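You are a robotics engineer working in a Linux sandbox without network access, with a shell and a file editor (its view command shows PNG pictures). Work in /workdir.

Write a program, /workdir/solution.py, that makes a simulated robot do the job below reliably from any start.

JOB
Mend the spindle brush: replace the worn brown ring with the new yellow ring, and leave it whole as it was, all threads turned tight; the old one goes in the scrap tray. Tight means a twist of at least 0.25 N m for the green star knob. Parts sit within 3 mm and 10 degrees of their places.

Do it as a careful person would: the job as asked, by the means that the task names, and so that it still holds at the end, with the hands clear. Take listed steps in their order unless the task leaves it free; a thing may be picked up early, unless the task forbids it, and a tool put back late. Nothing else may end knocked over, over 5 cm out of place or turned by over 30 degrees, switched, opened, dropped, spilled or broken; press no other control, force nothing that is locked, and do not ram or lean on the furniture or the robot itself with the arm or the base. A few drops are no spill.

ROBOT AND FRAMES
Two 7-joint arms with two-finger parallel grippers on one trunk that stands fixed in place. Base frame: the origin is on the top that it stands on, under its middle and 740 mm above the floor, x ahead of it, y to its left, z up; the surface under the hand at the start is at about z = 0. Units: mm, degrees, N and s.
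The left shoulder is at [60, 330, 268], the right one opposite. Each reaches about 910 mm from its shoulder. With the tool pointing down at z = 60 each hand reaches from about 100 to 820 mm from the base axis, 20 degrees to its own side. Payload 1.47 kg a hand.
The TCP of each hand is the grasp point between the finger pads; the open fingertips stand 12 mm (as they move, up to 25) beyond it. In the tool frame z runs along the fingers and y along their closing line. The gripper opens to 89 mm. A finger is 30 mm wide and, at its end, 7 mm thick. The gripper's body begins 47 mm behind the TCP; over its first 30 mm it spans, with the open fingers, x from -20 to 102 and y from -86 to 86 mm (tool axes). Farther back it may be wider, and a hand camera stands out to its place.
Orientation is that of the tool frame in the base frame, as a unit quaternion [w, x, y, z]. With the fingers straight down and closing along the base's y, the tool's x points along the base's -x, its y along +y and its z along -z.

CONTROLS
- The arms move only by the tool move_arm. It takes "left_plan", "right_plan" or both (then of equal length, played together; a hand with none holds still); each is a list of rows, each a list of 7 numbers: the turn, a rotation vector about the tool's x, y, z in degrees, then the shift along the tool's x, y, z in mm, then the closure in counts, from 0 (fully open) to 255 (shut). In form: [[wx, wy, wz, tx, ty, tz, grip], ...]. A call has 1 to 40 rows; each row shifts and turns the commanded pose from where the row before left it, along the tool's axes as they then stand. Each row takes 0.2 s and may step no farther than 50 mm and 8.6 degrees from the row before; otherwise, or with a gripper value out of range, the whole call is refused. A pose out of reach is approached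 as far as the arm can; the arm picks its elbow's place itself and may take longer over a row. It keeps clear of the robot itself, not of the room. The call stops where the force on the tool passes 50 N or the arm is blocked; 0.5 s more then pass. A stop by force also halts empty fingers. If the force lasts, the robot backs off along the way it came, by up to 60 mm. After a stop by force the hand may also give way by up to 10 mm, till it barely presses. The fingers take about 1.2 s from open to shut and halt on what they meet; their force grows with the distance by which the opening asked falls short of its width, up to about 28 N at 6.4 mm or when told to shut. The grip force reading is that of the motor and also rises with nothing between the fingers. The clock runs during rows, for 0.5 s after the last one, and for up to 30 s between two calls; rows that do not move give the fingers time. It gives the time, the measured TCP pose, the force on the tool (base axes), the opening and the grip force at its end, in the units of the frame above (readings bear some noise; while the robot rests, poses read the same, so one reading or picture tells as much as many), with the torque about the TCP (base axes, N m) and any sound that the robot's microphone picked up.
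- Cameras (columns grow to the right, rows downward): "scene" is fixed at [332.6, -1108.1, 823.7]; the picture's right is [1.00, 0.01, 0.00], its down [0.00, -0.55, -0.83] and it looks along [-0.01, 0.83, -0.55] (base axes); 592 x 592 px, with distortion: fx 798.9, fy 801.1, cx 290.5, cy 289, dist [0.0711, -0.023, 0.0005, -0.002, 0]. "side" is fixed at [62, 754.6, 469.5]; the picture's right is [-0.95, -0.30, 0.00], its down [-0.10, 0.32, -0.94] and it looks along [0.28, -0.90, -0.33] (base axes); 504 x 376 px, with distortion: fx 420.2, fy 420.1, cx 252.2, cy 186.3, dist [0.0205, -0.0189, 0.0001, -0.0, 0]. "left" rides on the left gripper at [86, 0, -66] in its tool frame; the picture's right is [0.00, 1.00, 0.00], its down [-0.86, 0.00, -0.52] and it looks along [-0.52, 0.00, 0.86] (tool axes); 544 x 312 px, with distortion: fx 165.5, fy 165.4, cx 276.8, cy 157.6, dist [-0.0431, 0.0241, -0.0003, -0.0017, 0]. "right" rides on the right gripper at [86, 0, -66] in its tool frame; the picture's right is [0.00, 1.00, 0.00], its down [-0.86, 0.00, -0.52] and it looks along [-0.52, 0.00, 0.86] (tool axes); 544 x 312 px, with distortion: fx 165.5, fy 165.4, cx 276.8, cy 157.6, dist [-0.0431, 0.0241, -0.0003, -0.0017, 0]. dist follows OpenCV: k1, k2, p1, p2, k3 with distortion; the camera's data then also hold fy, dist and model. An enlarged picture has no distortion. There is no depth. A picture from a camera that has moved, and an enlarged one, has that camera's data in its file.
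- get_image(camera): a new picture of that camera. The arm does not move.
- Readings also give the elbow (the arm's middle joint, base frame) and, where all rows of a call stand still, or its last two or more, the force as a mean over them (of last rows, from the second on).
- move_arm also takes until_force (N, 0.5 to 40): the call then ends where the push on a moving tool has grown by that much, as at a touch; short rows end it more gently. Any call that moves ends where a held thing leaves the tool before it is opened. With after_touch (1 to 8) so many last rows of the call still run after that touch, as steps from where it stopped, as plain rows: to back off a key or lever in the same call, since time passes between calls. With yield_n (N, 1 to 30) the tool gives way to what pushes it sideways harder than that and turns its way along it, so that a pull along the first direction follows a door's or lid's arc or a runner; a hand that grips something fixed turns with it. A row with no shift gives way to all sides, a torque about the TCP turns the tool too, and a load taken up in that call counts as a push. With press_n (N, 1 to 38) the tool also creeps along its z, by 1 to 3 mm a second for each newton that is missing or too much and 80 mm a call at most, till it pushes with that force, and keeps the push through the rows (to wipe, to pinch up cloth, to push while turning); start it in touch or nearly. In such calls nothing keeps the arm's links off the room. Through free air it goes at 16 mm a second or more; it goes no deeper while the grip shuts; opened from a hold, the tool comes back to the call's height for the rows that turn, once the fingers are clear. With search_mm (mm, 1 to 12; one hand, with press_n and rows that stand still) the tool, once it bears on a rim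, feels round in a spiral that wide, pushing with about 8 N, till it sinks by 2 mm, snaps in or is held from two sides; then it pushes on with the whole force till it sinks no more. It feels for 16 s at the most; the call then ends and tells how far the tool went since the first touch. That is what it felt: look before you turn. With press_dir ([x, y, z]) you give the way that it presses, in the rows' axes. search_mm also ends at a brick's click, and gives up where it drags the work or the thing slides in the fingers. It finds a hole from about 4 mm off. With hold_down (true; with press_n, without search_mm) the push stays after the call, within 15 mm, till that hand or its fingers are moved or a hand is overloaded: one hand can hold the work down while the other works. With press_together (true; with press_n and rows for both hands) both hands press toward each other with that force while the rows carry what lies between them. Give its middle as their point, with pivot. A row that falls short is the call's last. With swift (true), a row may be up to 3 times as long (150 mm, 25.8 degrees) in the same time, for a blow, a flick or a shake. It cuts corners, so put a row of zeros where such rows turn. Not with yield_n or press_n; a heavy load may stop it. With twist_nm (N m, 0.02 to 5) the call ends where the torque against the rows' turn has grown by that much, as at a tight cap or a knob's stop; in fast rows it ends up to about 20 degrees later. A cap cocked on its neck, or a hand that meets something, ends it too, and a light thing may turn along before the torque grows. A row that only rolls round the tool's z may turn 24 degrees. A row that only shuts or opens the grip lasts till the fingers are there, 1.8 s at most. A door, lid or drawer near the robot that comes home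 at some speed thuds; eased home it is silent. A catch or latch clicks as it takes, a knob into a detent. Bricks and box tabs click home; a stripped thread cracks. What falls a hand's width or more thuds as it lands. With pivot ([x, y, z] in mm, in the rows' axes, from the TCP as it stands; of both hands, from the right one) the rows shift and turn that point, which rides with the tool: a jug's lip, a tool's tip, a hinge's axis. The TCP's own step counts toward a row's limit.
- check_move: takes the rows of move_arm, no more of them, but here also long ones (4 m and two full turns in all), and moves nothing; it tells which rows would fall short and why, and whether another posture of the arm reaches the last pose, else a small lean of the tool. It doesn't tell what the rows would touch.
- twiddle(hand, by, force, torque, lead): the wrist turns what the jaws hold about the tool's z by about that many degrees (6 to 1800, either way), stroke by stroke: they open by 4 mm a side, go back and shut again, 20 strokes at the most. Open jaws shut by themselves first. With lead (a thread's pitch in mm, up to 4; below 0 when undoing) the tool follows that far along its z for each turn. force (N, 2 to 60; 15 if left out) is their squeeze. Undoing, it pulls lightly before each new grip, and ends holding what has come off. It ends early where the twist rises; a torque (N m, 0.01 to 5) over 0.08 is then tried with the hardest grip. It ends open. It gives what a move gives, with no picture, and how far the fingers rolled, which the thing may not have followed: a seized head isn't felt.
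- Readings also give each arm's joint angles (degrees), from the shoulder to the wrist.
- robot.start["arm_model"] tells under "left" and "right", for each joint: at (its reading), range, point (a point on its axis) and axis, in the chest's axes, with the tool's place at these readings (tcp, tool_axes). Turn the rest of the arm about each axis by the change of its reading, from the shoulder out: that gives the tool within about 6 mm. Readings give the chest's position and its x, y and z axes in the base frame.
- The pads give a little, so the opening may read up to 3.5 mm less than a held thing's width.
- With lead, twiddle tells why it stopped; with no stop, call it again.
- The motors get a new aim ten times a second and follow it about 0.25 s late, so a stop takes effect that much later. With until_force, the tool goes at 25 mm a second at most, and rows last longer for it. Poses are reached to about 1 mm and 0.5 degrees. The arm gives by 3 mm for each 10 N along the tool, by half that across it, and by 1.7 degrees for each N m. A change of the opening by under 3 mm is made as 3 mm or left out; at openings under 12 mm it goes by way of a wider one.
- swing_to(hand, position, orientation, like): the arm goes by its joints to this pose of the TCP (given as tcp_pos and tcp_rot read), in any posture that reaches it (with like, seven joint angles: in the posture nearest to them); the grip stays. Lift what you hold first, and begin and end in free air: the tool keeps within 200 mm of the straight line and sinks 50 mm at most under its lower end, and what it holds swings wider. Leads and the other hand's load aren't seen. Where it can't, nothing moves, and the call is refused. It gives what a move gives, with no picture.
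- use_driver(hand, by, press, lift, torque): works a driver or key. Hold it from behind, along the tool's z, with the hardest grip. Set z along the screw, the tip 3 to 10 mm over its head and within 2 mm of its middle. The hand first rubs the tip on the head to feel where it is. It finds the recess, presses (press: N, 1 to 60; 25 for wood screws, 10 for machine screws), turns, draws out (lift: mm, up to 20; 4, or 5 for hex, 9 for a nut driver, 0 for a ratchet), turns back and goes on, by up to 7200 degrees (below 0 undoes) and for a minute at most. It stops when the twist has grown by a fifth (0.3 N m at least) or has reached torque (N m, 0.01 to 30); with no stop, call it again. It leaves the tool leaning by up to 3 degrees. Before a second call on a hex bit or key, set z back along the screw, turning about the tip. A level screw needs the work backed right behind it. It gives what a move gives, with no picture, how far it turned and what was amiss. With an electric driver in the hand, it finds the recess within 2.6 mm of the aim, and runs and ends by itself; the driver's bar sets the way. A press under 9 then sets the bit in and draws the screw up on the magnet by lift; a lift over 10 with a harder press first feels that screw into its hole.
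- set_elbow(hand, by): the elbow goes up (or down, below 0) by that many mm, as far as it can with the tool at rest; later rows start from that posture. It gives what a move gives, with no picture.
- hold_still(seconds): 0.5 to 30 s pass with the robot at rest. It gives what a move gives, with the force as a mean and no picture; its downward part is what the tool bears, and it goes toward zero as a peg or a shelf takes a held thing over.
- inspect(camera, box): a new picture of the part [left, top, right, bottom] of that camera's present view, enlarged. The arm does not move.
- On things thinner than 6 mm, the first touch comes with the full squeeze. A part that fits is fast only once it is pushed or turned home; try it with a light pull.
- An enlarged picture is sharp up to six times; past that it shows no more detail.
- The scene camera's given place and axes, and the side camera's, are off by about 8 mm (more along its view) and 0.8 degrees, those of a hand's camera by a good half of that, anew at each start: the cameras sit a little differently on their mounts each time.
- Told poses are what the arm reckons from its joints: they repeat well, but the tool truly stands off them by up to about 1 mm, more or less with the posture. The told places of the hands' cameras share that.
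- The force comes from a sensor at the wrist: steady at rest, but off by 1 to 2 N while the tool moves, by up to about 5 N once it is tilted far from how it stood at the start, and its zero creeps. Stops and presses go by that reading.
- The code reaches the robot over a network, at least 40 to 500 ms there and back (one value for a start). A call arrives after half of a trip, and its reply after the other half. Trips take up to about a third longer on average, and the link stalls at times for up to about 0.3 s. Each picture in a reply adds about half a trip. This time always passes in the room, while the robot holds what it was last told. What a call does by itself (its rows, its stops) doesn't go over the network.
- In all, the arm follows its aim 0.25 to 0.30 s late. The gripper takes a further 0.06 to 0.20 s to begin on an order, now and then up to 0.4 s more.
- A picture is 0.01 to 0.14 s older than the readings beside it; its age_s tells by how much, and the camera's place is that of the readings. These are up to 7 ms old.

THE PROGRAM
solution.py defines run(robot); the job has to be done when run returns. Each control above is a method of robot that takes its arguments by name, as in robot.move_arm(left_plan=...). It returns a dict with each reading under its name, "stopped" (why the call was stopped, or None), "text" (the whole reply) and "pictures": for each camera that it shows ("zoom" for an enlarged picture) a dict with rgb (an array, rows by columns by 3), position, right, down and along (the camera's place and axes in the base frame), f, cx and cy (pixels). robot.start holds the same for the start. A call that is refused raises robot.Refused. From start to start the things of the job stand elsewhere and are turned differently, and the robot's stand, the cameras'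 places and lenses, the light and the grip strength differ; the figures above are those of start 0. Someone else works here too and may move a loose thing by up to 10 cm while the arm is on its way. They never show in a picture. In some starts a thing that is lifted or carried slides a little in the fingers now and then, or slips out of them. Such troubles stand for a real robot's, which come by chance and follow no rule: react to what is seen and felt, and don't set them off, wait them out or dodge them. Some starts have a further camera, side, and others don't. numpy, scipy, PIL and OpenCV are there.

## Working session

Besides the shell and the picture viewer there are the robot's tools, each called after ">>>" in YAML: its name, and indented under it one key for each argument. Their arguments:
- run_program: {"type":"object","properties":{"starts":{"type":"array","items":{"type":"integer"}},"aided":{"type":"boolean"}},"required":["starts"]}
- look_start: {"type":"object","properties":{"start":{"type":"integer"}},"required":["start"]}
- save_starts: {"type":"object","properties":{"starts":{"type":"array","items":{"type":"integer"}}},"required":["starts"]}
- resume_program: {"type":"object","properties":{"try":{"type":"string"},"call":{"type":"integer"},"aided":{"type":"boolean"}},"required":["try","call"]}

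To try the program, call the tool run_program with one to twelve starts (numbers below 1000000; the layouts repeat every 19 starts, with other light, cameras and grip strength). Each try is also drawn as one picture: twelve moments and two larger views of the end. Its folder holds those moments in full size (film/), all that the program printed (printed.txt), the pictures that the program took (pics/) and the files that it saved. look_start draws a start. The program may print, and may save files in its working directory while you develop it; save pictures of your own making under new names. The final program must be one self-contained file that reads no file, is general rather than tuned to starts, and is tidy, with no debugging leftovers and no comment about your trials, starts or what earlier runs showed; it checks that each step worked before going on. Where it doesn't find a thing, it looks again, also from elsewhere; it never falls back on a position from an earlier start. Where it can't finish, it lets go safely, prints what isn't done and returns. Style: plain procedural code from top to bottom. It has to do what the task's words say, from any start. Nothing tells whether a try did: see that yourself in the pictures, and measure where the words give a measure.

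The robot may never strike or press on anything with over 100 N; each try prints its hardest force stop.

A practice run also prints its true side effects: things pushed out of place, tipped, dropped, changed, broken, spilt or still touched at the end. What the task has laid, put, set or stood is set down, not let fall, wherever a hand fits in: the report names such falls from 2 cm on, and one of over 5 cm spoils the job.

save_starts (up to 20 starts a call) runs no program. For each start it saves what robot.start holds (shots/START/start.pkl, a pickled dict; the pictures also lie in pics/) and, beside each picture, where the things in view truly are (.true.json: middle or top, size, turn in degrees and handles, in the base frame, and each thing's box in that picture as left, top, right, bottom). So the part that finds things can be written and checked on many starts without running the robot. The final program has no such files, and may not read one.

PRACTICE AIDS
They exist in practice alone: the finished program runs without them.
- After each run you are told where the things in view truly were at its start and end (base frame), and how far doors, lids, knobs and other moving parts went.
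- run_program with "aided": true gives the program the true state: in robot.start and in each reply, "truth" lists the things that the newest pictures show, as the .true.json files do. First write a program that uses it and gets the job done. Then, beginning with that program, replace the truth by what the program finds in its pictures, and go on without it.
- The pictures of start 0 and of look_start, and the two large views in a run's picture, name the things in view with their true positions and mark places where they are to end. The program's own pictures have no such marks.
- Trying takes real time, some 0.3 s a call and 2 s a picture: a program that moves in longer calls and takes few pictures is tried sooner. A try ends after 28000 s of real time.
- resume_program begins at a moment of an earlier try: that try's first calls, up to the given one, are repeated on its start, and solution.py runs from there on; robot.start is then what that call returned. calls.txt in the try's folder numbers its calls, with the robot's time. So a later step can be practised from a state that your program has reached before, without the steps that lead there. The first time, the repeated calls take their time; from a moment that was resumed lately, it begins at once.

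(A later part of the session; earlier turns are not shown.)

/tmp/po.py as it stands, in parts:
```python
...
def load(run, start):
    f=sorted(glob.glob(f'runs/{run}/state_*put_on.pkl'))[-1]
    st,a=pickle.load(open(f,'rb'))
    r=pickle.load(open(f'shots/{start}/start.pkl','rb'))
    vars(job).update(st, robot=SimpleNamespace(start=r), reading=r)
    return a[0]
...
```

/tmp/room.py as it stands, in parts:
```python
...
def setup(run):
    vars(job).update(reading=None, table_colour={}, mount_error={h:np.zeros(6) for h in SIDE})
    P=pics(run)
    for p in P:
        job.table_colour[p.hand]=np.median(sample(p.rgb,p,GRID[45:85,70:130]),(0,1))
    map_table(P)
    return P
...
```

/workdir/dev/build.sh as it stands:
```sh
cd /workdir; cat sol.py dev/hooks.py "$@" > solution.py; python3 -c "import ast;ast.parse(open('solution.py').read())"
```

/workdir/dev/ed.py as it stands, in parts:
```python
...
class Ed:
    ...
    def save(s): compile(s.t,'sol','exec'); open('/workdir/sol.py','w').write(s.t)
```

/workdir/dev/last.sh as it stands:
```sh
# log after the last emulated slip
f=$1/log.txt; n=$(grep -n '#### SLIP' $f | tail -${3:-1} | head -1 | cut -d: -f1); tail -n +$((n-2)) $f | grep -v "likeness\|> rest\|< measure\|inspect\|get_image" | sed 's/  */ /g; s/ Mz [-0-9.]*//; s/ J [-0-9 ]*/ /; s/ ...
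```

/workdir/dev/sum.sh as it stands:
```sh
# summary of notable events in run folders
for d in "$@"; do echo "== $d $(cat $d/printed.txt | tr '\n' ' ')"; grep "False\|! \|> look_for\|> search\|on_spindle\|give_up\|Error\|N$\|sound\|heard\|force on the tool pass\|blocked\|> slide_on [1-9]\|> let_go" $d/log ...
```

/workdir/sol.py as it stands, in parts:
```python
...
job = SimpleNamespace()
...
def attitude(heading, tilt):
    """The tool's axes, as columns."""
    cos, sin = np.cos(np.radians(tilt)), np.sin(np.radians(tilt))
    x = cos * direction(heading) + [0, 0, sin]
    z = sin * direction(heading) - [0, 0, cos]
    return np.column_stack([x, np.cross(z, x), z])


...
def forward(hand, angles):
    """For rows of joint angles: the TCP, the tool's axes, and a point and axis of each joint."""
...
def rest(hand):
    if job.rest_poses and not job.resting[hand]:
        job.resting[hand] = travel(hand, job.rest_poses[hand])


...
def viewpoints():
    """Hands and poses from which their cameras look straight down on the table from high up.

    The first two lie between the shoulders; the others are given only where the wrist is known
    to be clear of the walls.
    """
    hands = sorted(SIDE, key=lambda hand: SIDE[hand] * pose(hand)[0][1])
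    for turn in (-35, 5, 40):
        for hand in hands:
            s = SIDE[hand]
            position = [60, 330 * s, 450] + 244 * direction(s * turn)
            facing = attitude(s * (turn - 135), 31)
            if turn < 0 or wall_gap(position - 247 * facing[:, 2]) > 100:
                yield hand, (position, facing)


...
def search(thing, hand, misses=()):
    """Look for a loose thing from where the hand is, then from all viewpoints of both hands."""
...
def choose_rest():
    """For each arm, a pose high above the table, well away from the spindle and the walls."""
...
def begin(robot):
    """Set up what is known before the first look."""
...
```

>>> resume_program:
  try: "043_start102"
  call: 30
  aided: true

```text
start 102: the program ran to its end; ended at 62 s after 3 calls; force stops 0; side effects: none; picture: runs/046_start102/film.png
truly, at the start (base frame, mm): black ring middle [214.0, 182.0, 32.0], turned -135.0 degrees; black ring middle [214.0, 182.0, 58.0], turned -135.0 degrees; yellow ring middle [5.0, 213.0, 8.0], turned 122.0 degrees; white ring middle [214.0, 182.0, 110.0], turned -135.0 degrees; red spacer middle [214.0, 182.0, 123.0], turned -135.0 degrees; white ring middle [214.0, 182.0, 136.0], turned -135.0 degrees; silver flange middle [214.0, 182.0, 149.0], turned -135.0 degrees; green star knob middle [214.0, 182.0, 164.0], turned -135.0 degrees; worn brown ring middle [214.0, 182.0, 84.0], turned -135.0 degrees; brush scrap top [435.0, 364.0, 4.0], turned -132.0 degrees; leaflet middle [437.0, 10.0, 133.0], turned -133.0 degrees; scrap tray middle [435.0, 364.0, 15.0], turned -132.0 degrees
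truly, at the end (base frame, mm): black ring middle [214.0, 182.0, 32.0], turned -135.0 degrees; black ring middle [214.0, 182.0, 58.0], turned -135.0 degrees; yellow ring middle [5.0, 213.0, 8.0], turned 122.0 degrees; white ring middle [214.0, 182.0, 110.0], turned -135.0 degrees; red spacer middle [214.0, 182.0, 123.0], turned -135.0 degrees; white ring middle [214.0, 182.0, 136.0], turned -135.0 degrees; silver flange middle [214.0, 182.0, 149.0], turned -135.0 degrees; green star knob middle [214.0, 182.0, 164.0], turned -135.0 degrees; worn brown ring middle [214.0, 182.0, 84.0], turned -135.0 degrees; brush scrap top [435.0, 364.0, 4.0], turned -132.0 degrees
from [ 290.  -330.2  470.2]
arrived False [ 323.3 -373.6  470.2] stopped in row 16 (right hand): the force on the tool changed by as much as was asked; the commanded pose now lies on the row's line, as far along as the tool got [-0.1, -0.5, -0.5]
```

```bash
cd /workdir && sed -i 's/wall_gap(position - 247 \* facing\[:, 2\]) > 100/wall_gap(position - 247 * facing[:, 2]) > 75/' sol.py && grep -n "wall_gap" sol.py && cat > /tmp/mock.py <<'EOF'
# offline: a rest pose that always stops is tried at most twice
exec(open('/tmp/room.py').read().split("def draw")[0])
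r0=pickle.load(open('shots/7/start.pkl','rb'))
class R:
    start=r0; n=0
    class Refused(Exception): pass
    def swing_to(self,hand,position,orientation,like):
        d=dict(job.reading); hit=position[0]-position[1]>697
        R.n+=hit
        if hit: like=(0.8*np.array(like)+0.2*np.array(d[hand+'_joint angles'])).tolist(); position=forward(hand,np.array([like]))[0][0].tolist()
        d.update({hand+'_tcp_pos':position,hand+'_tcp_rot':orientation,hand+'_joint angles':like,'stopped':'force' if hit else None}); return d
begin(R()); reading=job.reading; setup('043_start102'); job.reading=reading; job.axis=np.array([214.,182,0]); choose_rest()
job.rest_poses['right']=(np.array([350.,-408,470]),attitude(120,0))
for i in range(40): rest('right')
print('bumps in 40 rests:',R.n)
EOF
python3 /tmp/mock.py; sh dev/build.sh
```

```text
209:def wall_gap(points):
240:    gaps.append((wall_gap(centres[:, 7:]) - radii[7:]).min(1))
620:            if turn < 0 or wall_gap(position - 247 * facing[:, 2]) > 75:
732:                         + 3 * np.minimum(130, wall_gap(places)) + radii / 10)
bumps in 40 rests: 6
```

>>> run_program:
  starts: [121,127,107,109,110,111,112,113,114,115,116,123]

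```text
start 121: the program ran to its end; ended at 766 s after 382 calls; force stops 0; side effects: none; picture: runs/047_start121/film.png
truly, at the start (base frame, mm): black ring middle [214.0, 182.0, 32.0], turned -135.0 degrees; black ring middle [214.0, 182.0, 58.0], turned -135.0 degrees; yellow ring middle [5.0, 213.0, 8.0], turned 122.0 degrees; white ring middle [214.0, 182.0, 110.0], turned -135.0 degrees; white ring middle [214.0, 182.0, 136.0], turned -135.0 degrees; silver flange middle [214.0, 182.0, 149.0], turned -135.0 degrees; green star knob middle [214.0, 182.0, 164.0], turned -135.0 degrees; worn brown ring middle [214.0, 182.0, 84.0], turned -135.0 degrees; brush scrap top [435.0, 364.0, 4.0], turned -132.0 degrees; leaflet middle [437.0, 10.0, 133.0], turned -133.0 degrees
truly, at the end (base frame, mm): black ring middle [214.0, 182.0, 32.0], turned -135.0 degrees; black ring middle [214.0, 182.0, 58.0], turned -135.0 degrees; yellow ring middle [214.0, 181.0, 84.0], turned -135.0 degrees; white ring middle [214.0, 181.0, 110.0], turned -135.0 degrees; red spacer middle [214.0, 181.0, 123.0], turned -135.0 degrees; white ring middle [214.0, 182.0, 136.0], turned -134.0 degrees; silver flange middle [214.0, 182.0, 149.0], turned -135.0 degrees; green star knob middle [214.0, 182.0, 164.0], turned 97.0 degrees; worn brown ring middle [436.0, 367.0, 12.0], turned -120.0 degrees; brush scrap top [435.0, 364.0, 4.0], turned -132.0 degrees
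The brush is mended and the worn ring is in the scrap tray.

start 127: the program ran to its end; ended at 792 s after 354 calls; force stops 0; side effects: none; picture: runs/047_start127/film.png
truly, at the start (base frame, mm): black ring middle [285.0, 252.0, 32.0], turned -135.0 degrees; red spacer middle [285.0, 252.0, 45.0], turned -135.0 degrees; black ring middle [285.0, 252.0, 58.0], turned -135.0 degrees; red spacer middle [285.0, 252.0, 71.0], turned -135.0 degrees; yellow ring middle [79.0, 93.0, 8.0], turned 31.0 degrees; red spacer middle [285.0, 252.0, 97.0], turned -135.0 degrees; white ring middle [285.0, 252.0, 110.0], turned -135.0 degrees; red spacer middle [285.0, 252.0, 123.0], turned -135.0 degrees; white ring middle [285.0, 252.0, 136.0], turned -135.0 degrees; silver flange middle [285.0, 252.0, 149.0], turned -135.0 degrees; green star knob middle [285.0, 252.0, 164.0], turned -135.0 degrees; worn brown ring middle [285.0, 252.0, 84.0], turned -135.0 degrees; brush scrap top [506.0, 435.0, 4.0], turned -132.0 degrees; leaflet middle [395.0, 37.0, 133.0], turned -138.0 degrees; scrap tray middle [506.0, 435.0, 15.0], turned -132.0 degrees
truly, at the end (base frame, mm): black ring middle [285.0, 252.0, 32.0], turned -135.0 degrees; red spacer middle [285.0, 252.0, 45.0], turned -135.0 degrees; black ring middle [285.0, 252.0, 58.0], turned -135.0 degrees; red spacer middle [285.0, 252.0, 71.0], turned -135.0 degrees; yellow ring middle [285.0, 252.0, 84.0], turned 45.0 degrees; red spacer middle [286.0, 252.0, 97.0], turned -150.0 degrees; white ring middle [285.0, 252.0, 110.0], turned -135.0 degrees; red spacer middle [286.0, 252.0, 123.0], turned -135.0 degrees; white ring middle [285.0, 252.0, 136.0], turned -135.0 degrees; silver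 flange middle [285.0, 252.0, 149.0], turned -150.0 degrees; green star knob middle [285.0, 252.0, 164.0], turned -20.0 degrees; worn brown ring middle [508.0, 431.0, 12.0], turned -90.0 degrees; brush scrap top [506.0, 435.0, 4.0], turned -132.0 degrees
The brush is mended and the worn ring is in the scrap tray.

start 107: the program ran to its end; ended at 735 s after 364 calls; force stops 0; side effects: none; picture: runs/047_start107/film.png
truly, at the start (base frame, mm): black ring middle [223.0, 80.0, 32.0], turned -90.0 degrees; red spacer middle [223.0, 80.0, 45.0], turned -90.0 degrees; black ring middle [223.0, 80.0, 58.0], turned -90.0 degrees; red spacer middle [223.0, 80.0, 71.0], turned -90.0 degrees; yellow ring middle [378.0, 14.0, 8.0], turned 179.0 degrees; red spacer middle [223.0, 80.0, 97.0], turned -90.0 degrees; white ring middle [223.0, 80.0, 110.0], turned -90.0 degrees; red spacer middle [223.0, 80.0, 123.0], turned -90.0 degrees; white ring middle [223.0, 80.0, 136.0], turned -90.0 degrees; silver flange middle [223.0, 80.0, 149.0], turned -90.0 degrees; green star knob middle [223.0, 80.0, 164.0], turned -90.0 degrees; worn brown ring middle [223.0, 80.0, 84.0], turned -90.0 degrees; brush scrap top [250.0, 365.0, 4.0], turned -87.0 degrees; leaflet middle [575.0, 97.0, 133.0], turned -104.0 degrees; scrap tray middle [250.0, 365.0, 15.0], turned -87.0 degrees
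truly, at the end (base frame, mm): black ring middle [223.0, 80.0, 32.0], turned -90.0 degrees; red spacer middle [223.0, 80.0, 45.0], turned -90.0 degrees; black ring middle [223.0, 80.0, 58.0], turned -90.0 degrees; red spacer middle [223.0, 80.0, 71.0], turned -90.0 degrees; yellow ring middle [257.0, -127.0, 8.0], turned -136.0 degrees; red spacer middle [209.0, 208.0, 5.0], turned -90.0 degrees; white ring middle [401.0, 185.0, 8.0], turned -90.0 degrees; red spacer middle [352.0, 112.0, 5.0], turned -60.0 degrees; white ring middle [163.0, -67.0, 8.0], turned 79.0 degrees; silver flange middle [304.0, 185.0, 5.0], turned -30.0 degrees; green star knob middle [280.0, -32.0, 10.0], turned -87.0 degrees; worn brown ring middle [249.0, 367.0, 12.0], turned -45.0 degrees; brush scrap top [250.0, 365.0, 4.0], turned -87.0 degrees; leaflet middle [575.0, 97.0, 133.0], turned -104.0 degrees
Stopped: the yellow ring does not go onto the spindle.
Not done: the yellow ring is not on the spindle; the brush is not whole; the knob is not tight.

start 109: the program ran to its end; ended at 729 s after 358 calls; force stops 0; side effects: none; picture: runs/047_start109/film.png
truly, at the start (base frame, mm): black ring middle [223.0, 180.0, 32.0], turned -90.0 degrees; black ring middle [223.0, 180.0, 58.0], turned -90.0 degrees; yellow ring middle [71.0, 178.0, 8.0], turned -21.0 degrees; white ring middle [223.0, 180.0, 110.0], turned -90.0 degrees; white ring middle [223.0, 180.0, 136.0], turned -90.0 degrees; silver flange middle [223.0, 180.0, 149.0], turned -90.0 degrees; green star knob middle [223.0, 180.0, 164.0], turned -90.0 degrees; worn brown ring middle [223.0, 180.0, 84.0], turned -90.0 degrees; brush scrap top [250.0, 465.0, 4.0], turned -87.0 degrees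; leaflet middle [523.0, 103.0, 133.0], turned -73.0 degrees
truly, at the end (base frame, mm): black ring middle [223.0, 180.0, 32.0], turned -90.0 degrees; black ring middle [223.0, 180.0, 58.0], turned -90.0 degrees; red spacer middle [223.0, 180.0, 71.0], turned -90.0 degrees; yellow ring middle [223.0, 180.0, 84.0], turned 180.0 degrees; red spacer middle [223.0, 179.0, 97.0], turned -75.0 degrees; white ring middle [223.0, 180.0, 110.0], turned -90.0 degrees; red spacer middle [223.0, 180.0, 123.0], turned -106.0 degrees; white ring middle [223.0, 180.0, 136.0], turned -91.0 degrees; silver flange middle [223.0, 180.0, 149.0], turned -90.0 degrees; green star knob middle [223.0, 180.0, 164.0], turned 48.0 degrees; worn brown ring middle [256.0, 464.0, 12.0], turned 30.0 degrees; brush scrap top [250.0, 465.0, 4.0], turned -87.0 degrees
The brush is mended and the worn ring is in the scrap tray.

start 110: the program ran to its end; ended at 797 s after 339 calls; force stops 0; side effects: none; picture: runs/047_start110/film.png
truly, at the start (base frame, mm): black ring middle [173.0, 180.0, 32.0], turned -90.0 degrees; red spacer middle [173.0, 180.0, 45.0], turned -90.0 degrees; black ring middle [173.0, 180.0, 58.0], turned -90.0 degrees; red spacer middle [173.0, 180.0, 71.0], turned -90.0 degrees; yellow ring middle [207.0, 65.0, 8.0], turned -177.0 degrees; red spacer middle [173.0, 180.0, 97.0], turned -90.0 degrees; white ring middle [173.0, 180.0, 110.0], turned -90.0 degrees; red spacer middle [173.0, 180.0, 123.0], turned -90.0 degrees; white ring middle [173.0, 180.0, 136.0], turned -90.0 degrees; silver flange middle [173.0, 180.0, 149.0], turned -90.0 degrees; green star knob middle [173.0, 180.0, 164.0], turned -90.0 degrees; worn brown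 ring middle [173.0, 180.0, 84.0], turned -90.0 degrees; brush scrap top [200.0, 465.0, 4.0], turned -87.0 degrees
truly, at the end (base frame, mm): black ring middle [173.0, 180.0, 32.0], turned -90.0 degrees; red spacer middle [173.0, 180.0, 45.0], turned -90.0 degrees; black ring middle [173.0, 180.0, 58.0], turned -90.0 degrees; red spacer middle [173.0, 180.0, 71.0], turned -90.0 degrees; yellow ring middle [173.0, 180.0, 84.0], turned -177.0 degrees; red spacer middle [173.0, 180.0, 97.0], turned -90.0 degrees; white ring middle [173.0, 180.0, 110.0], turned 0.0 degrees; red spacer middle [173.0, 180.0, 123.0], turned -75.0 degrees; white ring middle [173.0, 180.0, 136.0], turned -90.0 degrees; silver flange middle [173.0, 180.0, 149.0], turned -96.0 degrees; green star knob middle [173.0, 180.0, 164.0], turned 141.0 degrees; worn brown ring middle [198.0, 467.0, 12.0], turned -26.0 degrees; brush scrap top [200.0, 465.0, 4.0], turned -87.0 degrees
The brush is mended and the worn ring is in the scrap tray.

start 111: the program ran to its end; ended at 711 s after 338 calls; force stops 0; side effects: none; picture: runs/047_start111/film.png
truly, at the start (base frame, mm): black ring middle [223.0, 80.0, 32.0], turned -90.0 degrees; black ring middle [223.0, 80.0, 58.0], turned -90.0 degrees; yellow ring middle [232.0, -274.0, 8.0], turned 52.0 degrees; white ring middle [223.0, 80.0, 110.0], turned -90.0 degrees; white ring middle [223.0, 80.0, 136.0], turned -90.0 degrees; silver flange middle [223.0, 80.0, 149.0], turned -90.0 degrees; green star knob middle [223.0, 80.0, 164.0], turned -90.0 degrees; worn brown ring middle [223.0, 80.0, 84.0], turned -90.0 degrees; brush scrap top [250.0, 365.0, 4.0], turned -87.0 degrees; scrap tray middle [250.0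, 365.0, 15.0], turned -87.0 degrees; leaflet middle [544.0, 184.0, 133.0], turned -98.0 degrees
truly, at the end (base frame, mm): black ring middle [223.0, 80.0, 32.0], turned -90.0 degrees; black ring middle [223.0, 80.0, 58.0], turned -90.0 degrees; yellow ring middle [223.0, 80.0, 84.0], turned 90.0 degrees; red spacer middle [223.0, 79.0, 97.0], turned -90.0 degrees; white ring middle [223.0, 80.0, 110.0], turned -90.0 degrees; white ring middle [223.0, 80.0, 136.0], turned -90.0 degrees; silver flange middle [223.0, 80.0, 149.0], turned -90.0 degrees; green star knob middle [223.0, 80.0, 164.0], turned 125.0 degrees; worn brown ring middle [250.0, 367.0, 12.0], turned -45.0 degrees; brush scrap top [250.0, 365.0, 4.0], turned -87.0 degrees
The brush is mended and the worn ring is in the scrap tray.

start 112: the program ran to its end; ended at 724 s after 341 calls; force stops 0; side effects: none; picture: runs/047_start112/film.png
truly, at the start (base frame, mm): black ring middle [223.0, 30.0, 32.0], turned -90.0 degrees; black ring middle [223.0, 30.0, 58.0], turned -90.0 degrees; yellow ring middle [305.0, -133.0, 8.0], turned -106.0 degrees; white ring middle [223.0, 30.0, 110.0], turned -90.0 degrees; white ring middle [223.0, 30.0, 136.0], turned -90.0 degrees; silver flange middle [223.0, 30.0, 149.0], turned -90.0 degrees; green star knob middle [223.0, 30.0, 164.0], turned -90.0 degrees; worn brown ring middle [223.0, 30.0, 84.0], turned -90.0 degrees; brush scrap top [250.0, 315.0, 4.0], turned -87.0 degrees; leaflet middle [489.0, 36.0, 133.0], turned -86.0 degrees; scrap tray middle [250.0, 315.0, 15.0], turned -87.0 degrees
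truly, at the end (base frame, mm): black ring middle [223.0, 30.0, 32.0], turned -90.0 degrees; black ring middle [223.0, 30.0, 58.0], turned -90.0 degrees; red spacer middle [223.0, 30.0, 71.0], turned -90.0 degrees; yellow ring middle [223.0, 30.0, 84.0], turned 90.0 degrees; red spacer middle [224.0, 29.0, 97.0], turned -105.0 degrees; white ring middle [223.0, 30.0, 110.0], turned -90.0 degrees; red spacer middle [223.0, 29.0, 123.0], turned -90.0 degrees; white ring middle [223.0, 30.0, 136.0], turned -90.0 degrees; silver flange middle [224.0, 30.0, 149.0], turned -90.0 degrees; green star knob middle [223.0, 30.0, 164.0], turned 59.0 degrees; worn brown ring middle [252.0, 313.0, 12.0], turned -30.0 degrees; brush scrap top [250.0, 315.0, 4.0], turned -87.0 degrees
The brush is mended and the worn ring is in the scrap tray.

start 113: the program ran to its end; ended at 783 s after 365 calls; force stops 0; side effects: none; picture: runs/047_start113/film.png
truly, at the start (base frame, mm): black ring middle [223.0, 130.0, 32.0], turned -90.0 degrees; black ring middle [223.0, 130.0, 58.0], turned -90.0 degrees; red spacer middle [223.0, 130.0, 71.0], turned -90.0 degrees; yellow ring middle [250.0, -26.0, 8.0], turned 57.0 degrees; white ring middle [223.0, 130.0, 110.0], turned -90.0 degrees; white ring middle [223.0, 130.0, 136.0], turned -90.0 degrees; silver flange middle [223.0, 130.0, 149.0], turned -90.0 degrees; green star knob middle [223.0, 130.0, 164.0], turned -90.0 degrees; worn brown ring middle [223.0, 130.0, 84.0], turned -90.0 degrees; brush scrap top [250.0, 415.0, 4.0], turned -87.0 degrees; leaflet middle [508.0, 230.0, 133.0], turned -104.0 degrees; scrap tray middle [250.0, 415.0, 15.0], turned -87.0 degrees
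truly, at the end (base frame, mm): black ring middle [223.0, 130.0, 32.0], turned -90.0 degrees; black ring middle [223.0, 130.0, 58.0], turned -90.0 degrees; red spacer middle [223.0, 130.0, 71.0], turned -90.0 degrees; yellow ring middle [223.0, 130.0, 84.0], turned 90.0 degrees; white ring middle [223.0, 130.0, 110.0], turned -90.0 degrees; white ring middle [223.0, 130.0, 136.0], turned -90.0 degrees; silver flange middle [223.0, 130.0, 149.0], turned -75.0 degrees; green star knob middle [223.0, 130.0, 164.0], turned 125.0 degrees; worn brown ring middle [249.0, 418.0, 12.0], turned -45.0 degrees; brush scrap top [250.0, 415.0, 4.0], turned -87.0 degrees
The brush is mended and the worn ring is in the scrap tray.

start 114: the program ran to its end; ended at 703 s after 357 calls; force stops 0; side effects: none; picture: runs/047_start114/film.png
truly, at the start (base frame, mm): black ring middle [223.0, -120.0, 32.0], turned -90.0 degrees; black ring middle [223.0, -120.0, 58.0], turned -90.0 degrees; yellow ring middle [201.0, -216.0, 8.0], turned -39.0 degrees; red spacer middle [223.0, -120.0, 97.0], turned -90.0 degrees; white ring middle [223.0, -120.0, 110.0], turned -90.0 degrees; red spacer middle [223.0, -120.0, 123.0], turned -90.0 degrees; white ring middle [223.0, -120.0, 136.0], turned -90.0 degrees; silver flange middle [223.0, -120.0, 149.0], turned -90.0 degrees; green star knob middle [223.0, -120.0, 164.0], turned -90.0 degrees; worn brown ring middle [223.0, -120.0, 84.0], turned -90.0 degrees; brush scrap top [250.0, 165.0, 4.0], turned -87.0 degrees; leaflet middle [574.0, -201.0, 133.0], turned -94.0 degrees
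truly, at the end (base frame, mm): black ring middle [223.0, -120.0, 32.0], turned -90.0 degrees; black ring middle [223.0, -120.0, 58.0], turned -90.0 degrees; yellow ring middle [223.0, -120.0, 84.0], turned 0.0 degrees; red spacer middle [224.0, -120.0, 97.0], turned -75.0 degrees; white ring middle [223.0, -120.0, 110.0], turned 90.0 degrees; red spacer middle [223.0, -120.0, 123.0], turned -88.0 degrees; white ring middle [223.0, -120.0, 136.0], turned -91.0 degrees; silver flange middle [223.0, -120.0, 149.0], turned -75.0 degrees; green star knob middle [223.0, -120.0, 164.0], turned 126.0 degrees; worn brown ring middle [249.0, 167.0, 12.0], turned -90.0 degrees; brush scrap top [250.0, 165.0, 4.0], turned -87.0 degrees
The brush is mended and the worn ring is in the scrap tray.

start 115: the program ran to its end; ended at 726 s after 385 calls; force stops 0; side effects: none; picture: runs/047_start115/film.png
truly, at the start (base frame, mm): black ring middle [223.0, -120.0, 32.0], turned -90.0 degrees; red spacer middle [223.0, -120.0, 45.0], turned -90.0 degrees; black ring middle [223.0, -120.0, 58.0], turned -90.0 degrees; red spacer middle [223.0, -120.0, 71.0], turned -90.0 degrees; yellow ring middle [259.0, -17.0, 8.0], turned -35.0 degrees; red spacer middle [223.0, -120.0, 97.0], turned -90.0 degrees; white ring middle [223.0, -120.0, 110.0], turned -90.0 degrees; red spacer middle [223.0, -120.0, 123.0], turned -90.0 degrees; white ring middle [223.0, -120.0, 136.0], turned -90.0 degrees; silver flange middle [223.0, -120.0, 149.0], turned -90.0 degrees; green star knob middle [223.0, -120.0, 164.0], turned -90.0 degrees; worn brown ring middle [223.0, -120.0, 84.0], turned -90.0 degrees; brush scrap top [250.0, 165.0, 4.0], turned -87.0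 degrees; leaflet middle [556.0, -96.0, 133.0], turned -100.0 degrees; scrap tray middle [250.0, 165.0, 15.0], turned -87.0 degrees
truly, at the end (base frame, mm): black ring middle [223.0, -120.0, 32.0], turned -90.0 degrees; red spacer middle [223.0, -120.0, 45.0], turned -90.0 degrees; black ring middle [223.0, -120.0, 58.0], turned -90.0 degrees; red spacer middle [223.0, -120.0, 71.0], turned -90.0 degrees; yellow ring middle [223.0, -120.0, 84.0], turned -90.0 degrees; red spacer middle [223.0, -120.0, 97.0], turned -105.0 degrees; white ring middle [223.0, -120.0, 110.0], turned -90.0 degrees; red spacer middle [223.0, -121.0, 123.0], turned -135.0 degrees; white ring middle [223.0, -120.0, 136.0], turned -90.0 degrees; silver flange middle [223.0, -120.0, 149.0], turned -135.0 degrees; green star knob middle [223.0, -120.0, 164.0], turned 47.0 degrees; worn brown ring middle [251.0, 161.0, 12.0], turned -15.0 degrees; brush scrap top [250.0, 165.0, 4.0], turned -87.0 degrees
The brush is mended and the worn ring is in the scrap tray.

start 116: the program ran to its end; ended at 712 s after 357 calls; force stops 0; side effects: none; picture: runs/047_start116/film.png
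truly, at the start (base frame, mm): black ring middle [223.0, -120.0, 32.0], turned -90.0 degrees; black ring middle [223.0, -120.0, 58.0], turned -90.0 degrees; yellow ring middle [114.0, -225.0, 8.0], turned 139.0 degrees; white ring middle [223.0, -120.0, 110.0], turned -90.0 degrees; white ring middle [223.0, -120.0, 136.0], turned -90.0 degrees; silver flange middle [223.0, -120.0, 149.0], turned -90.0 degrees; green star knob middle [223.0, -120.0, 164.0], turned -90.0 degrees; worn brown ring middle [223.0, -120.0, 84.0], turned -90.0 degrees; brush scrap top [250.0, 165.0, 4.0], turned -87.0 degrees; leaflet middle [505.0, 7.0, 133.0], turned -70.0 degrees; scrap tray middle [250.0, 165.0, 15.0], turned -87.0 degrees
truly, at the end (base frame, mm): black ring middle [223.0, -120.0, 32.0], turned -90.0 degrees; black ring middle [223.0, -120.0, 58.0], turned -90.0 degrees; yellow ring middle [223.0, -120.0, 84.0], turned -176.0 degrees; white ring middle [223.0, -120.0, 110.0], turned -90.0 degrees; white ring middle [223.0, -120.0, 136.0], turned -90.0 degrees; silver flange middle [223.0, -120.0, 149.0], turned -75.0 degrees; green star knob middle [223.0, -120.0, 164.0], turned 125.0 degrees; worn brown ring middle [246.0, 167.0, 12.0], turned -90.0 degrees; brush scrap top [250.0, 165.0, 4.0], turned -87.0 degrees
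The brush is mended and the worn ring is in the scrap tray.

start 123: the program ran to its end; ended at 947 s after 488 calls; force stops 0; side effects: none; picture: runs/047_start123/film.png
truly, at the start (base frame, mm): black ring middle [173.0, 230.0, 32.0], turned -90.0 degrees; red spacer middle [173.0, 230.0, 45.0], turned -90.0 degrees; black ring middle [173.0, 230.0, 58.0], turned -90.0 degrees; red spacer middle [173.0, 230.0, 71.0], turned -90.0 degrees; yellow ring middle [68.0, 80.0, 8.0], turned 96.0 degrees; red spacer middle [173.0, 230.0, 97.0], turned -90.0 degrees; white ring middle [173.0, 230.0, 110.0], turned -90.0 degrees; red spacer middle [173.0, 230.0, 123.0], turned -90.0 degrees; white ring middle [173.0, 230.0, 136.0], turned -90.0 degrees; silver flange middle [173.0, 230.0, 149.0], turned -90.0 degrees; green star knob middle [173.0, 230.0, 164.0], turned -90.0 degrees; worn brown ring middle [173.0, 230.0, 84.0], turned -90.0 degrees; brush scrap top [200.0, 515.0, 4.0], turned -87.0 degrees; leaflet middle [535.0, 117.0, 133.0], turned -89.0 degrees
truly, at the end (base frame, mm): black ring middle [173.0, 230.0, 32.0], turned -90.0 degrees; red spacer middle [173.0, 230.0, 45.0], turned -90.0 degrees; black ring middle [173.0, 230.0, 58.0], turned -90.0 degrees; red spacer middle [173.0, 230.0, 71.0], turned -90.0 degrees; yellow ring middle [173.0, 230.0, 84.0], turned 90.0 degrees; red spacer middle [173.0, 229.0, 97.0], turned 120.0 degrees; white ring middle [173.0, 230.0, 110.0], turned -90.0 degrees; red spacer middle [173.0, 230.0, 123.0], turned -124.0 degrees; white ring middle [173.0, 230.0, 136.0], turned -91.0 degrees; silver flange middle [173.0, 230.0, 149.0], turned -106.0 degrees; green star knob middle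 [173.0, 230.0, 164.0], turned 20.0 degrees; worn brown ring middle [205.0, 514.0, 12.0], turned 45.0 degrees; brush scrap top [200.0, 515.0, 4.0], turned -87.0 degrees
The brush is mended and the worn ring is in the scrap tray.
```

```bash
cd /workdir; N=6 sh dev/sum.sh runs/047_start*; grep "calibrate =\|note_shaft\|choose_stance" runs/047_start107/log.txt | cut -c1-160; grep -B1 "note_shaft" runs/047_start107/log.txt | cut -c1-160;  awk '/> put_on/{c=1} c' runs/047_start107/log.txt | grep "fit_edges\|lower\|slide_on\|check_seat\|look_for\|choose_grip\|stopped" | sed 's/  */ /g; s/ Mz [-0-9.]*//; s/ J [-0-9 ]*/ /' | cut -c1-130 | grep -v "lower left \[[-0-9. ]* [1-4][0-9]\.[0-9]*\]" | head -90
```

```text
== runs/047_start107 Stopped: the yellow ring does not go onto the spindle. Not done: the yellow ring is not on the spindle; the brush is not whole; the knob is not tight. 
 242.8 . 113 mo l [162.5 -54.7 134.9] F [ 0.1 -0.1 0.4] Mz -0.02 w 21.3 J 56 2 2 134 39 62 -131 stopped in row 5 (left hand): the held thing left 
 245.1 < set_down = False 
 245.1 > look_for upper white ring left
 401.8 < slide_on = False 
 401.8 > give_up_grip yellow ring
 423.0 > look_for yellow ring left ([ 256. -128. 0.])
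== runs/047_start109 The brush is mended and the worn ring is in the scrap tray. 
 358.9 > look_for yellow ring left ([ 72.5 176. 0. ])
== runs/047_start110 The brush is mended and the worn ring is in the scrap tray. 
== runs/047_start111 The brush is mended and the worn ring is in the scrap tray. 
== runs/047_start112 The brush is mended and the worn ring is in the scrap tray. 
 364.5 > look_for yellow ring left ([ 303.5 -132. 0. ])
== runs/047_start113 The brush is mended and the worn ring is in the scrap tray. 
 504.0 > look_for upper spacer left
== runs/047_start114 The brush is mended and the worn ring is in the scrap tray. 
 422.0 > look_for lower white ring right ([376. -32. 0.])
== runs/047_start115 The brush is mended and the worn ring is in the scrap tray. 
 362.0 > look_for lower spacer left ([ 280. -320. 0.])
== runs/047_start116 The brush is mended and the worn ring is in the scrap tray. 
 350.7 > look_for yellow ring right
== runs/047_start121 The brush is mended and the worn ring is in the scrap tray. 
 482.5 > look_for lower white ring left
== runs/047_start123 The brush is mended and the worn ring is in the scrap tray. 
 484.2 > look_for lower spacer left ([328. 88. 0.])
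== runs/047_start127 The brush is mended and the worn ring is in the scrap tray. 
 260.2 < set_down = False 
   8.2  < choose_stance {'left': 1, 'right': -1} = None ('left', np.int64(45), np.int64(150), np.int64(315))
  37.8  < calibrate = None [ 0.7 -2.4  0.3  0.2 -0.1 -0.5] [223.7  79.2   0. ]
  74.1  < calibrate = None [-1.8 -4.  -4.4  0.1 -0.  -0.1] [222.7  79.    0. ]
  74.1  < choose_stance (left) = None ('left', np.int64(45), np.int64(150), np.int64(315))
 223.1   < note_shaft upper white ring = None [223.1  79.3   0. ] 0.0
 289.7   < note_shaft lower white ring = None [222.7  78.6   0. ] 15.8
 223.1    < measure pic upper white ring [222.7  79.  128. ] 5 = ([223.1  79.3 128. ],0.00) 
 223.1   < note_shaft upper white ring = None [223.1  79.3   0. ] 0.0
--
 289.7    < measure pic lower white ring [222.7  79.  102. ] 5 = ([222.2  78.  102. ],31.50) 
 289.7   < note_shaft lower white ring = None [222.7  78.6   0. ] 15.8
 369.9 < choose_grip yellow ring [373.5 11.5 0. ] ((left,_,35),(left,_,35),(right,_,35),(left,_,-30)) = (left,15,35) 
 376.1 < fit_edges pic yellow [378.5 13.5 0. ] 5 0 = ([378. 13.1 0. ],-0.50,0.79) 
 376.1 < choose_grip yellow ring [378. 13.1 0. ] ((left,[ 28.8 118.8 208.8 298.8],35),(left,[15],35)) = (left,28.75,35) 
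 376.1 < choose_grip yellow ring [378. 13.1 0. ] ((left,[ 28.8 118.8 208.8 298.8],35),(left,_,35),(right,_,35),(left,_,-30)) = (le
 383.2 < fit_edges pic yellow [379. 14.1 0. ] 5 0 = ([377.7 13.3 0. ],-0.50,0.79) 
 383.2 < choose_grip yellow ring [377.7 13.3 0. ] ((left,[ 28.8 118.8 208.8 298.8],35),(left,[28.8],35)) = (left,28.75,35) 
 387.1 < lower left [375.3 12. 27. ] _ 8 = 0.54 
 393.3 > slide_on 0
 395.1 < fit_edges pic yellow [187. 43.2 215.9] 6 = ([188. 42.7 215.9],15.50,0.76) 
 395.1 < check_seat_in_hand 45 = True 
 400.4 . 187 mo l [220.5 77.4 176. ] F [ 0.1 -0.4 1.9] w 55.9 stopped in row 9 (left hand): the force on the tool changed by as mu
 401.8 . 188 mo l [220.5 77.4 175.9] F [-0.1 -0.2 2.3] w 55.9 stopped in row 2 (left hand): the force on the tool changed by as mu
 401.8 < lower left [219.8 77.2 108.7] _ 8 = 67.20 
 401.8 < slide_on = False 
 403.8 < choose_grip yellow ring [ 256. -128. 0.] ((left,[-135 -105 -15 75 165 195],35)) = (left,-15,35) 
 412.9 . 193 mo l [ 254.1 -127. 27.6] F [-0.8 -0.3 1.3] w 55.6 stopped in row 7 (left hand): the force on the tool changed by as m
 414.3 . 194 mo l [ 253.5 -125.9 27.9] F [-1. -0.3 1.6] w 55.6 stopped in row 3 (left hand): the force on the tool changed by as m
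 419.9 < choose_grip yellow ring [ 256. -128. 0.] ((left,[-15.2 74.8 164.8 254.8],35),(left,_,35),(right,_,35),(left,_,-30)) = (le
 423.0 > look_for yellow ring left ([ 256. -128. 0.])
 438.6 < choose_grip yellow ring [ 214.4 -187.5 0. ] ((left,_,35),(left,_,35),(right,_,35),(left,_,-30)) = (left,-120,35) 
 442.9 < fit_edges pic yellow [ 214.4 -186.5 0. ] 5 0 = ([ 214.2 -186.2 0. ],41.50,0.79) 
 442.9 < choose_grip yellow ring [ 214.2 -186.2 0. ] ((left,[ 70.8 160.8 250.8 340.8],35),(left,[-120],35)) = (left,250.75,35) 
 442.9 < choose_grip yellow ring [ 214.2 -186.2 0. ] ((left,[ 70.8 160.8 250.8 340.8],35),(left,_,35),(right,_,35),(left,_,-30)) =
 451.0 < fit_edges pic yellow [ 214.2 -186.2 0. ] 5 0 = ([ 214.2 -186. 0. ],42.50,0.79) 
 451.0 < choose_grip yellow ring [ 214.2 -186. 0. ] ((left,[ 71.8 161.8 251.8 341.8],35),(left,[250.8],35)) = (left,251.75,35) 
 455.2 < lower left [ 215. -183.4 27. ] _ 8 = 0.04 
 461.2 > slide_on 1
 466.5 < fit_edges pic yellow [187.7 43.4 214.6] 6 = ([186.8 41.9 214.6],15.50,0.76) 
 466.5 < check_seat_in_hand 45 = True 
 471.9 . 224 mo l [221.7 78.7 175.3] F [0. 0.1 2.7] w 55.9 stopped in row 9 (left hand): the force on the tool changed by as much 
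 473.1 . 225 mo l [221.7 78.7 175.3] F [0. 0.7 3.2] w 55.9 stopped in row 2 (left hand): the force on the tool changed by as much 
 473.1 < lower left [221.5 78.1 108.1] _ 8 = 67.20 
 473.1 < slide_on = False 
 475.0 < choose_grip yellow ring [ 256. -128. 0.] ((left,[-135 -105 -15 75 165 195],35)) = (left,-15,35) 
 484.1 . 230 mo l [ 255. -128.1 27.3] F [-0.8 -0.4 1.5] w 55.9 stopped in row 7 (left hand): the force on the tool changed by as m
 485.6 . 231 mo l [ 254.8 -128. 27.2] F [-0.8 -0.4 1.6] w 55.9 stopped in row 3 (left hand): the force on the tool changed by as m
 491.1 < choose_grip yellow ring [ 256. -128. 0.] ((left,[-15.2 74.8 164.8 254.8],35),(left,_,35),(right,_,35),(left,_,-30)) = (le
 494.2 < fit_edges pic yellow [ 257. -129. 0.] 5 0 = ([ 256.4 -129.3 0. ],-45.00,0.79) 
 494.2 < choose_grip yellow ring [ 256.4 -129.3 0. ] ((left,[-15.8 74.2 164.2 254.2],35),(left,[-15.2],35)) = (left,-15.75,35) 
 497.9 < lower left [ 253.8 -128.6 27. ] _ 8 = -0.26 
 504.0 > slide_on 2
 506.1 < fit_edges pic yellow [187.2 42.6 214.8] 6 = ([187.3 42. 214.8],15.50,0.76) 
 506.1 < check_seat_in_hand 45 = True 
 511.4 . 245 mo l [221. 78.1 175.2] F [-0.2 0.2 2.8] w 55.9 stopped in row 9 (left hand): the force on the tool changed by as much
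 512.7 . 246 mo l [220.9 78.1 175.2] F [0.1 0.3 2.8] w 55.9 stopped in row 2 (left hand): the force on the tool changed by as much
 512.7 < lower left [220.9 77.3 108. ] _ 8 = 67.20 
 512.7 < slide_on = False 
 514.5 < choose_grip yellow ring [ 256. -128. 0.] ((left,[-135 -105 -15 75 165 195],35)) = (left,-15,35) 
 523.6 . 251 mo l [ 254.2 -127.7 26.7] F [-0.7 -0.5 1.2] w 55.9 stopped in row 7 (left hand): the force on the tool changed by as 
 525.1 . 252 mo l [ 254.1 -128.2 26.7] F [-1. -0.4 1.5] w 55.9 stopped in row 3 (left hand): the force on the tool changed by as m
 530.4 < choose_grip yellow ring [ 256. -128. 0.] ((left,[-15.2 74.8 164.8 254.8],35),(left,_,35),(right,_,35),(left,_,-30)) = (le
 534.3 < fit_edges pic yellow [ 257. -129. 0.] 5 0 = ([ 256.1 -128.9 0. ],-43.50,0.79) 
 534.3 < choose_grip yellow ring [ 256.1 -128.9 0. ] ((left,[-14.2 75.8 165.8 255.8],35),(left,[-15.2],35)) = (left,-14.25,35) 
 538.7 < lower left [ 253.5 -128.3 27. ] _ 8 = 0.64 
 544.7 > slide_on 3
 546.9 < fit_edges pic yellow [187.8 43. 215.7] 6 = ([188. 42.7 215.7],15.50,0.76) 
 546.9 < check_seat_in_hand 45 = True 
 552.4 . 266 mo l [221.3 78.1 175.7] F [-0.1 -0.3 2.4] w 55.9 stopped in row 9 (left hand): the force on the tool changed by as mu
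 553.6 . 267 mo l [221.2 78.3 175.7] F [-0.4 0.1 2.6] w 55.9 stopped in row 2 (left hand): the force on the tool changed by as muc
 553.6 < lower left [220.7 77.3 108.7] _ 8 = 67.00 
 553.6 < slide_on = False 
 555.6 < choose_grip yellow ring [ 256. -128. 0.] ((left,[-135 -105 -15 75 165 195],35)) = (left,-15,35) 
 565.4 . 272 mo l [ 254.2 -127.3 28. ] F [-0.7 -0.6 1.4] w 55.9 stopped in row 7 (left hand): the force on the tool changed by as 
 566.8 . 273 mo l [ 254.3 -127.4 28. ] F [-0.7 -0.5 1.3] w 55.9 stopped in row 3 (left hand): the force on the tool changed by as 
 572.3 < choose_grip yellow ring [ 256. -128. 0.] ((left,[-15.2 74.8 164.8 254.8],35),(left,_,35),(right,_,35),(left,_,-30)) = (le
 575.4 < fit_edges pic yellow [ 257. -128. 0.] 5 0 = ([ 255.7 -128.3 0. ],-44.50,0.79) 
 575.4 < choose_grip yellow ring [ 255.7 -128.3 0. ] ((left,[-15.2 74.8 164.8 254.8],35),(left,[-15.2],35)) = (left,-15.25,35) 
 579.4 < lower left [ 253.1 -127.6 27. ] _ 8 = 0.14 
 585.5 > slide_on 4
 587.6 < fit_edges pic yellow [187.8 43.7 214.4] 6 = ([187.9 42.6 214.4],15.50,0.75) 
 587.6 < check_seat_in_hand 45 = True 
 593.2 . 287 mo l [220.7 77.7 175. ] F [ 0. -0.4 2.2] w 55.9 stopped in row 9 (left hand): the force on the tool changed by as muc
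 594.5 . 288 mo l [220.7 77.7 175. ] F [-0.1 0.1 2.6] w 55.9 stopped in row 2 (left hand): the force on the tool changed by as muc
 594.5 < lower left [220.5 77.8 107.8] _ 8 = 67.20 
 594.5 < slide_on = False 
 596.3 < choose_grip yellow ring [ 256. -128. 0.] ((left,[-135 -105 -15 75 165 195],35)) = (left,-15,35) 
 605.4 . 293 mo l [ 254.5 -126.9 27. ] F [-0.8 -0.6 1.2] w 55.9 stopped in row 7 (left hand): the force on the tool changed by as 
 606.9 . 294 mo l [ 254.5 -127. 27. ] F [-0.6 -0.7 1.3] w 55.9 stopped in row 3 (left hand): the force on the tool changed by as m
 612.1 < choose_grip yellow ring [ 256. -128. 0.] ((left,[-15.2 74.8 164.8 254.8],35),(left,_,35),(right,_,35),(left,_,-30)) = (le
 615.4 < fit_edges pic yellow [ 258. -129. 0.] 5 0 = ([ 257.1 -128.5 0. ],-44.50,0.79) 
 615.4 < choose_grip yellow ring [ 257.1 -128.5 0. ] ((left,[-15.2 74.8 164.8 254.8],35),(left,[-15.2],35)) = (left,-15.25,35) 
 619.4 < lower left [ 254.5 -127.8 27. ] _ 8 = -0.36 
 625.4 > slide_on 5
 627.6 < fit_edges pic yellow [187.4 43.5 214.4] 6 = ([187.5 42.4 214.4],15.50,0.75) 
 627.6 < check_seat_in_hand 45 = True 
 633.1 . 308 mo l [221.1 78.1 175.1] F [ 0. -0.4 2.3] w 55.9 stopped in row 9 (left hand): the force on the tool changed by as muc
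 634.4 . 309 mo l [221. 78.1 175. ] F [0.1 0. 2.8] w 55.9 stopped in row 2 (left hand): the force on the tool changed by as much a
 634.4 < lower left [220.6 77.7 107.8] _ 8 = 67.20 
 634.4 < slide_on = False 
 636.3 < choose_grip yellow ring [ 256. -128. 0.] ((left,[-135 -105 -15 75 165 195],35)) = (left,-15,35) 
```

```bash
cd /workdir && ls runs/047_start107/pics | grep zoom.png | tr '\n' ' '; grep -n -B4 "note_shaft" runs/047_start107/log.txt | cut -c1-150; grep -h -B1 "note_shaft" runs/0[34]*/log.txt | grep "< measure" | sed 's/.*,\([-0-9.]*\)) *$/\1/' | python3 -c "
import sys,numpy as np
v=[]
for l in sys.stdin:
    try: v.append(float(l))
    except: print(l[:120])
v=np.array(v); e=(v+22.5)%45-22.5; print(len(v), np.sort(abs(e))[-12:])"
```

```text
013_zoom.png 016_zoom.png 018_zoom.png 021_zoom.png 023_zoom.png 025_zoom.png 028_zoom.png 035_zoom.png 037_zoom.png 040_zoom.png 043_zoom.png 045_zoom.png 047_zoom.png 050_zoom.png 056_zoom.png 133_zoom.png 153_zoom.png 171_zoom.png 215_zoom.png 219_zoom.png 226_zoom.png 242_zoom.png 249_zoom.png 252_zoom.png 255_zoom.png 259_zoom.png 266_zoom.png 282_zoom.png 289_zoom.png 305_zoom.png 311_zoom.png 327_zoom.png 333_zoom.png 349_zoom.png 356_zoom.png 371_zoom.png 378_zoom.png 394_zoom.png 400_zoom.png 257- 223.1    . 104 inspect
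258- 223.1     < likeness pic upper white ring [222.7  79.  128. ] 5 = (_,_) 0.85 [223.7  80.  128. ]
259- 223.1     < fit_edges pic white [223.7  80.  128. ] 5 0 = ([223.1  79.3 128. ],0.00,0.72) 
260- 223.1    < measure pic upper white ring [222.7  79.  128. ] 5 = ([223.1  79.3 128. ],0.00) 
261: 223.1   < note_shaft upper white ring = None [223.1  79.3   0. ] 0.0
--
320- 289.7    . 135 inspect
321- 289.7     < likeness pic lower white ring [222.7  79.  102. ] 5 = (_,_) 0.74 [223.7  80.  102. ]
322- 289.7     < fit_edges pic white [223.7  80.  102. ] 5 0 = ([222.2  78.  102. ],31.50,0.42) 
323- 289.7    < measure pic lower white ring [222.7  79.  102. ] 5 = ([222.2  78.  102. ],31.50) 
324: 289.7   < note_shaft lower white ring = None [222.7  78.6   0. ] 15.8
217 [ 1.   1.   1.   1.5  1.5  1.5  1.5  2.5  3.   9.  10.5 13.5]
```

```bash
cd /workdir && grep -B2 "note_shaft" runs/0[34]*/log.txt | grep fit_edges | python3 -c "
import sys,re
rows=[]
for l in sys.stdin:
    m=re.search(r'runs/(\S+)/log.*?\(\[(.*?)\],([-0-9.]+),([0-9.]+)\)',l)
    if m: rows.append((float(m[4]),m[1],m[2],float(m[3])))
rows.sort()
for r in rows[:14]: print(r)
print(len(rows))
"; python3 - <<'EOF'
from PIL import Image
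fs=['133','171','226']
ims=[Image.open(f'/workdir/runs/047_start107/pics/{f}_zoom.png').convert('RGB').resize((440,440)) for f in fs]
W=Image.new('RGB',(1320,440))
for i,m in enumerate(ims): W.paste(m,(440*i,0))
W.save('/tmp/v.png')
EOF
```

```text
(0.42, '047_start107', '222.2  78.  102. ', 31.5)
(0.44, '040_start16', '221.3  78.9 102. ', -36.0)
(0.46, '040_start16', '221.5  78.7 102. ', 34.5)
(0.54, '038_start6', '222.2 179.3 108. ', 1.5)
(0.54, '042_start90', '223.1 180.5 102. ', -0.5)
(0.55, '034_start54', '222.7  80.3 102. ', -0.5)
(0.55, '036_start75', '223.3 130.7 102. ', -1.0)
(0.55, '038_start18', '223.5 130.6 103. ', 3.0)
(0.55, '038_start18', '223.6 130.4 102. ', -0.5)
(0.55, '040_start16', '222.8  79.5 102. ', 0.0)
(0.55, '040_start18', '223.3 130.2 102. ', -0.5)
(0.55, '047_start113', '222.  129.8 102. ', 0.0)
(0.56, '033_start38', ' 223.  -120.4  102. ', -0.5)
(0.56, '033_start42', '174.1 130.5 102. ', 0.5)
217
```

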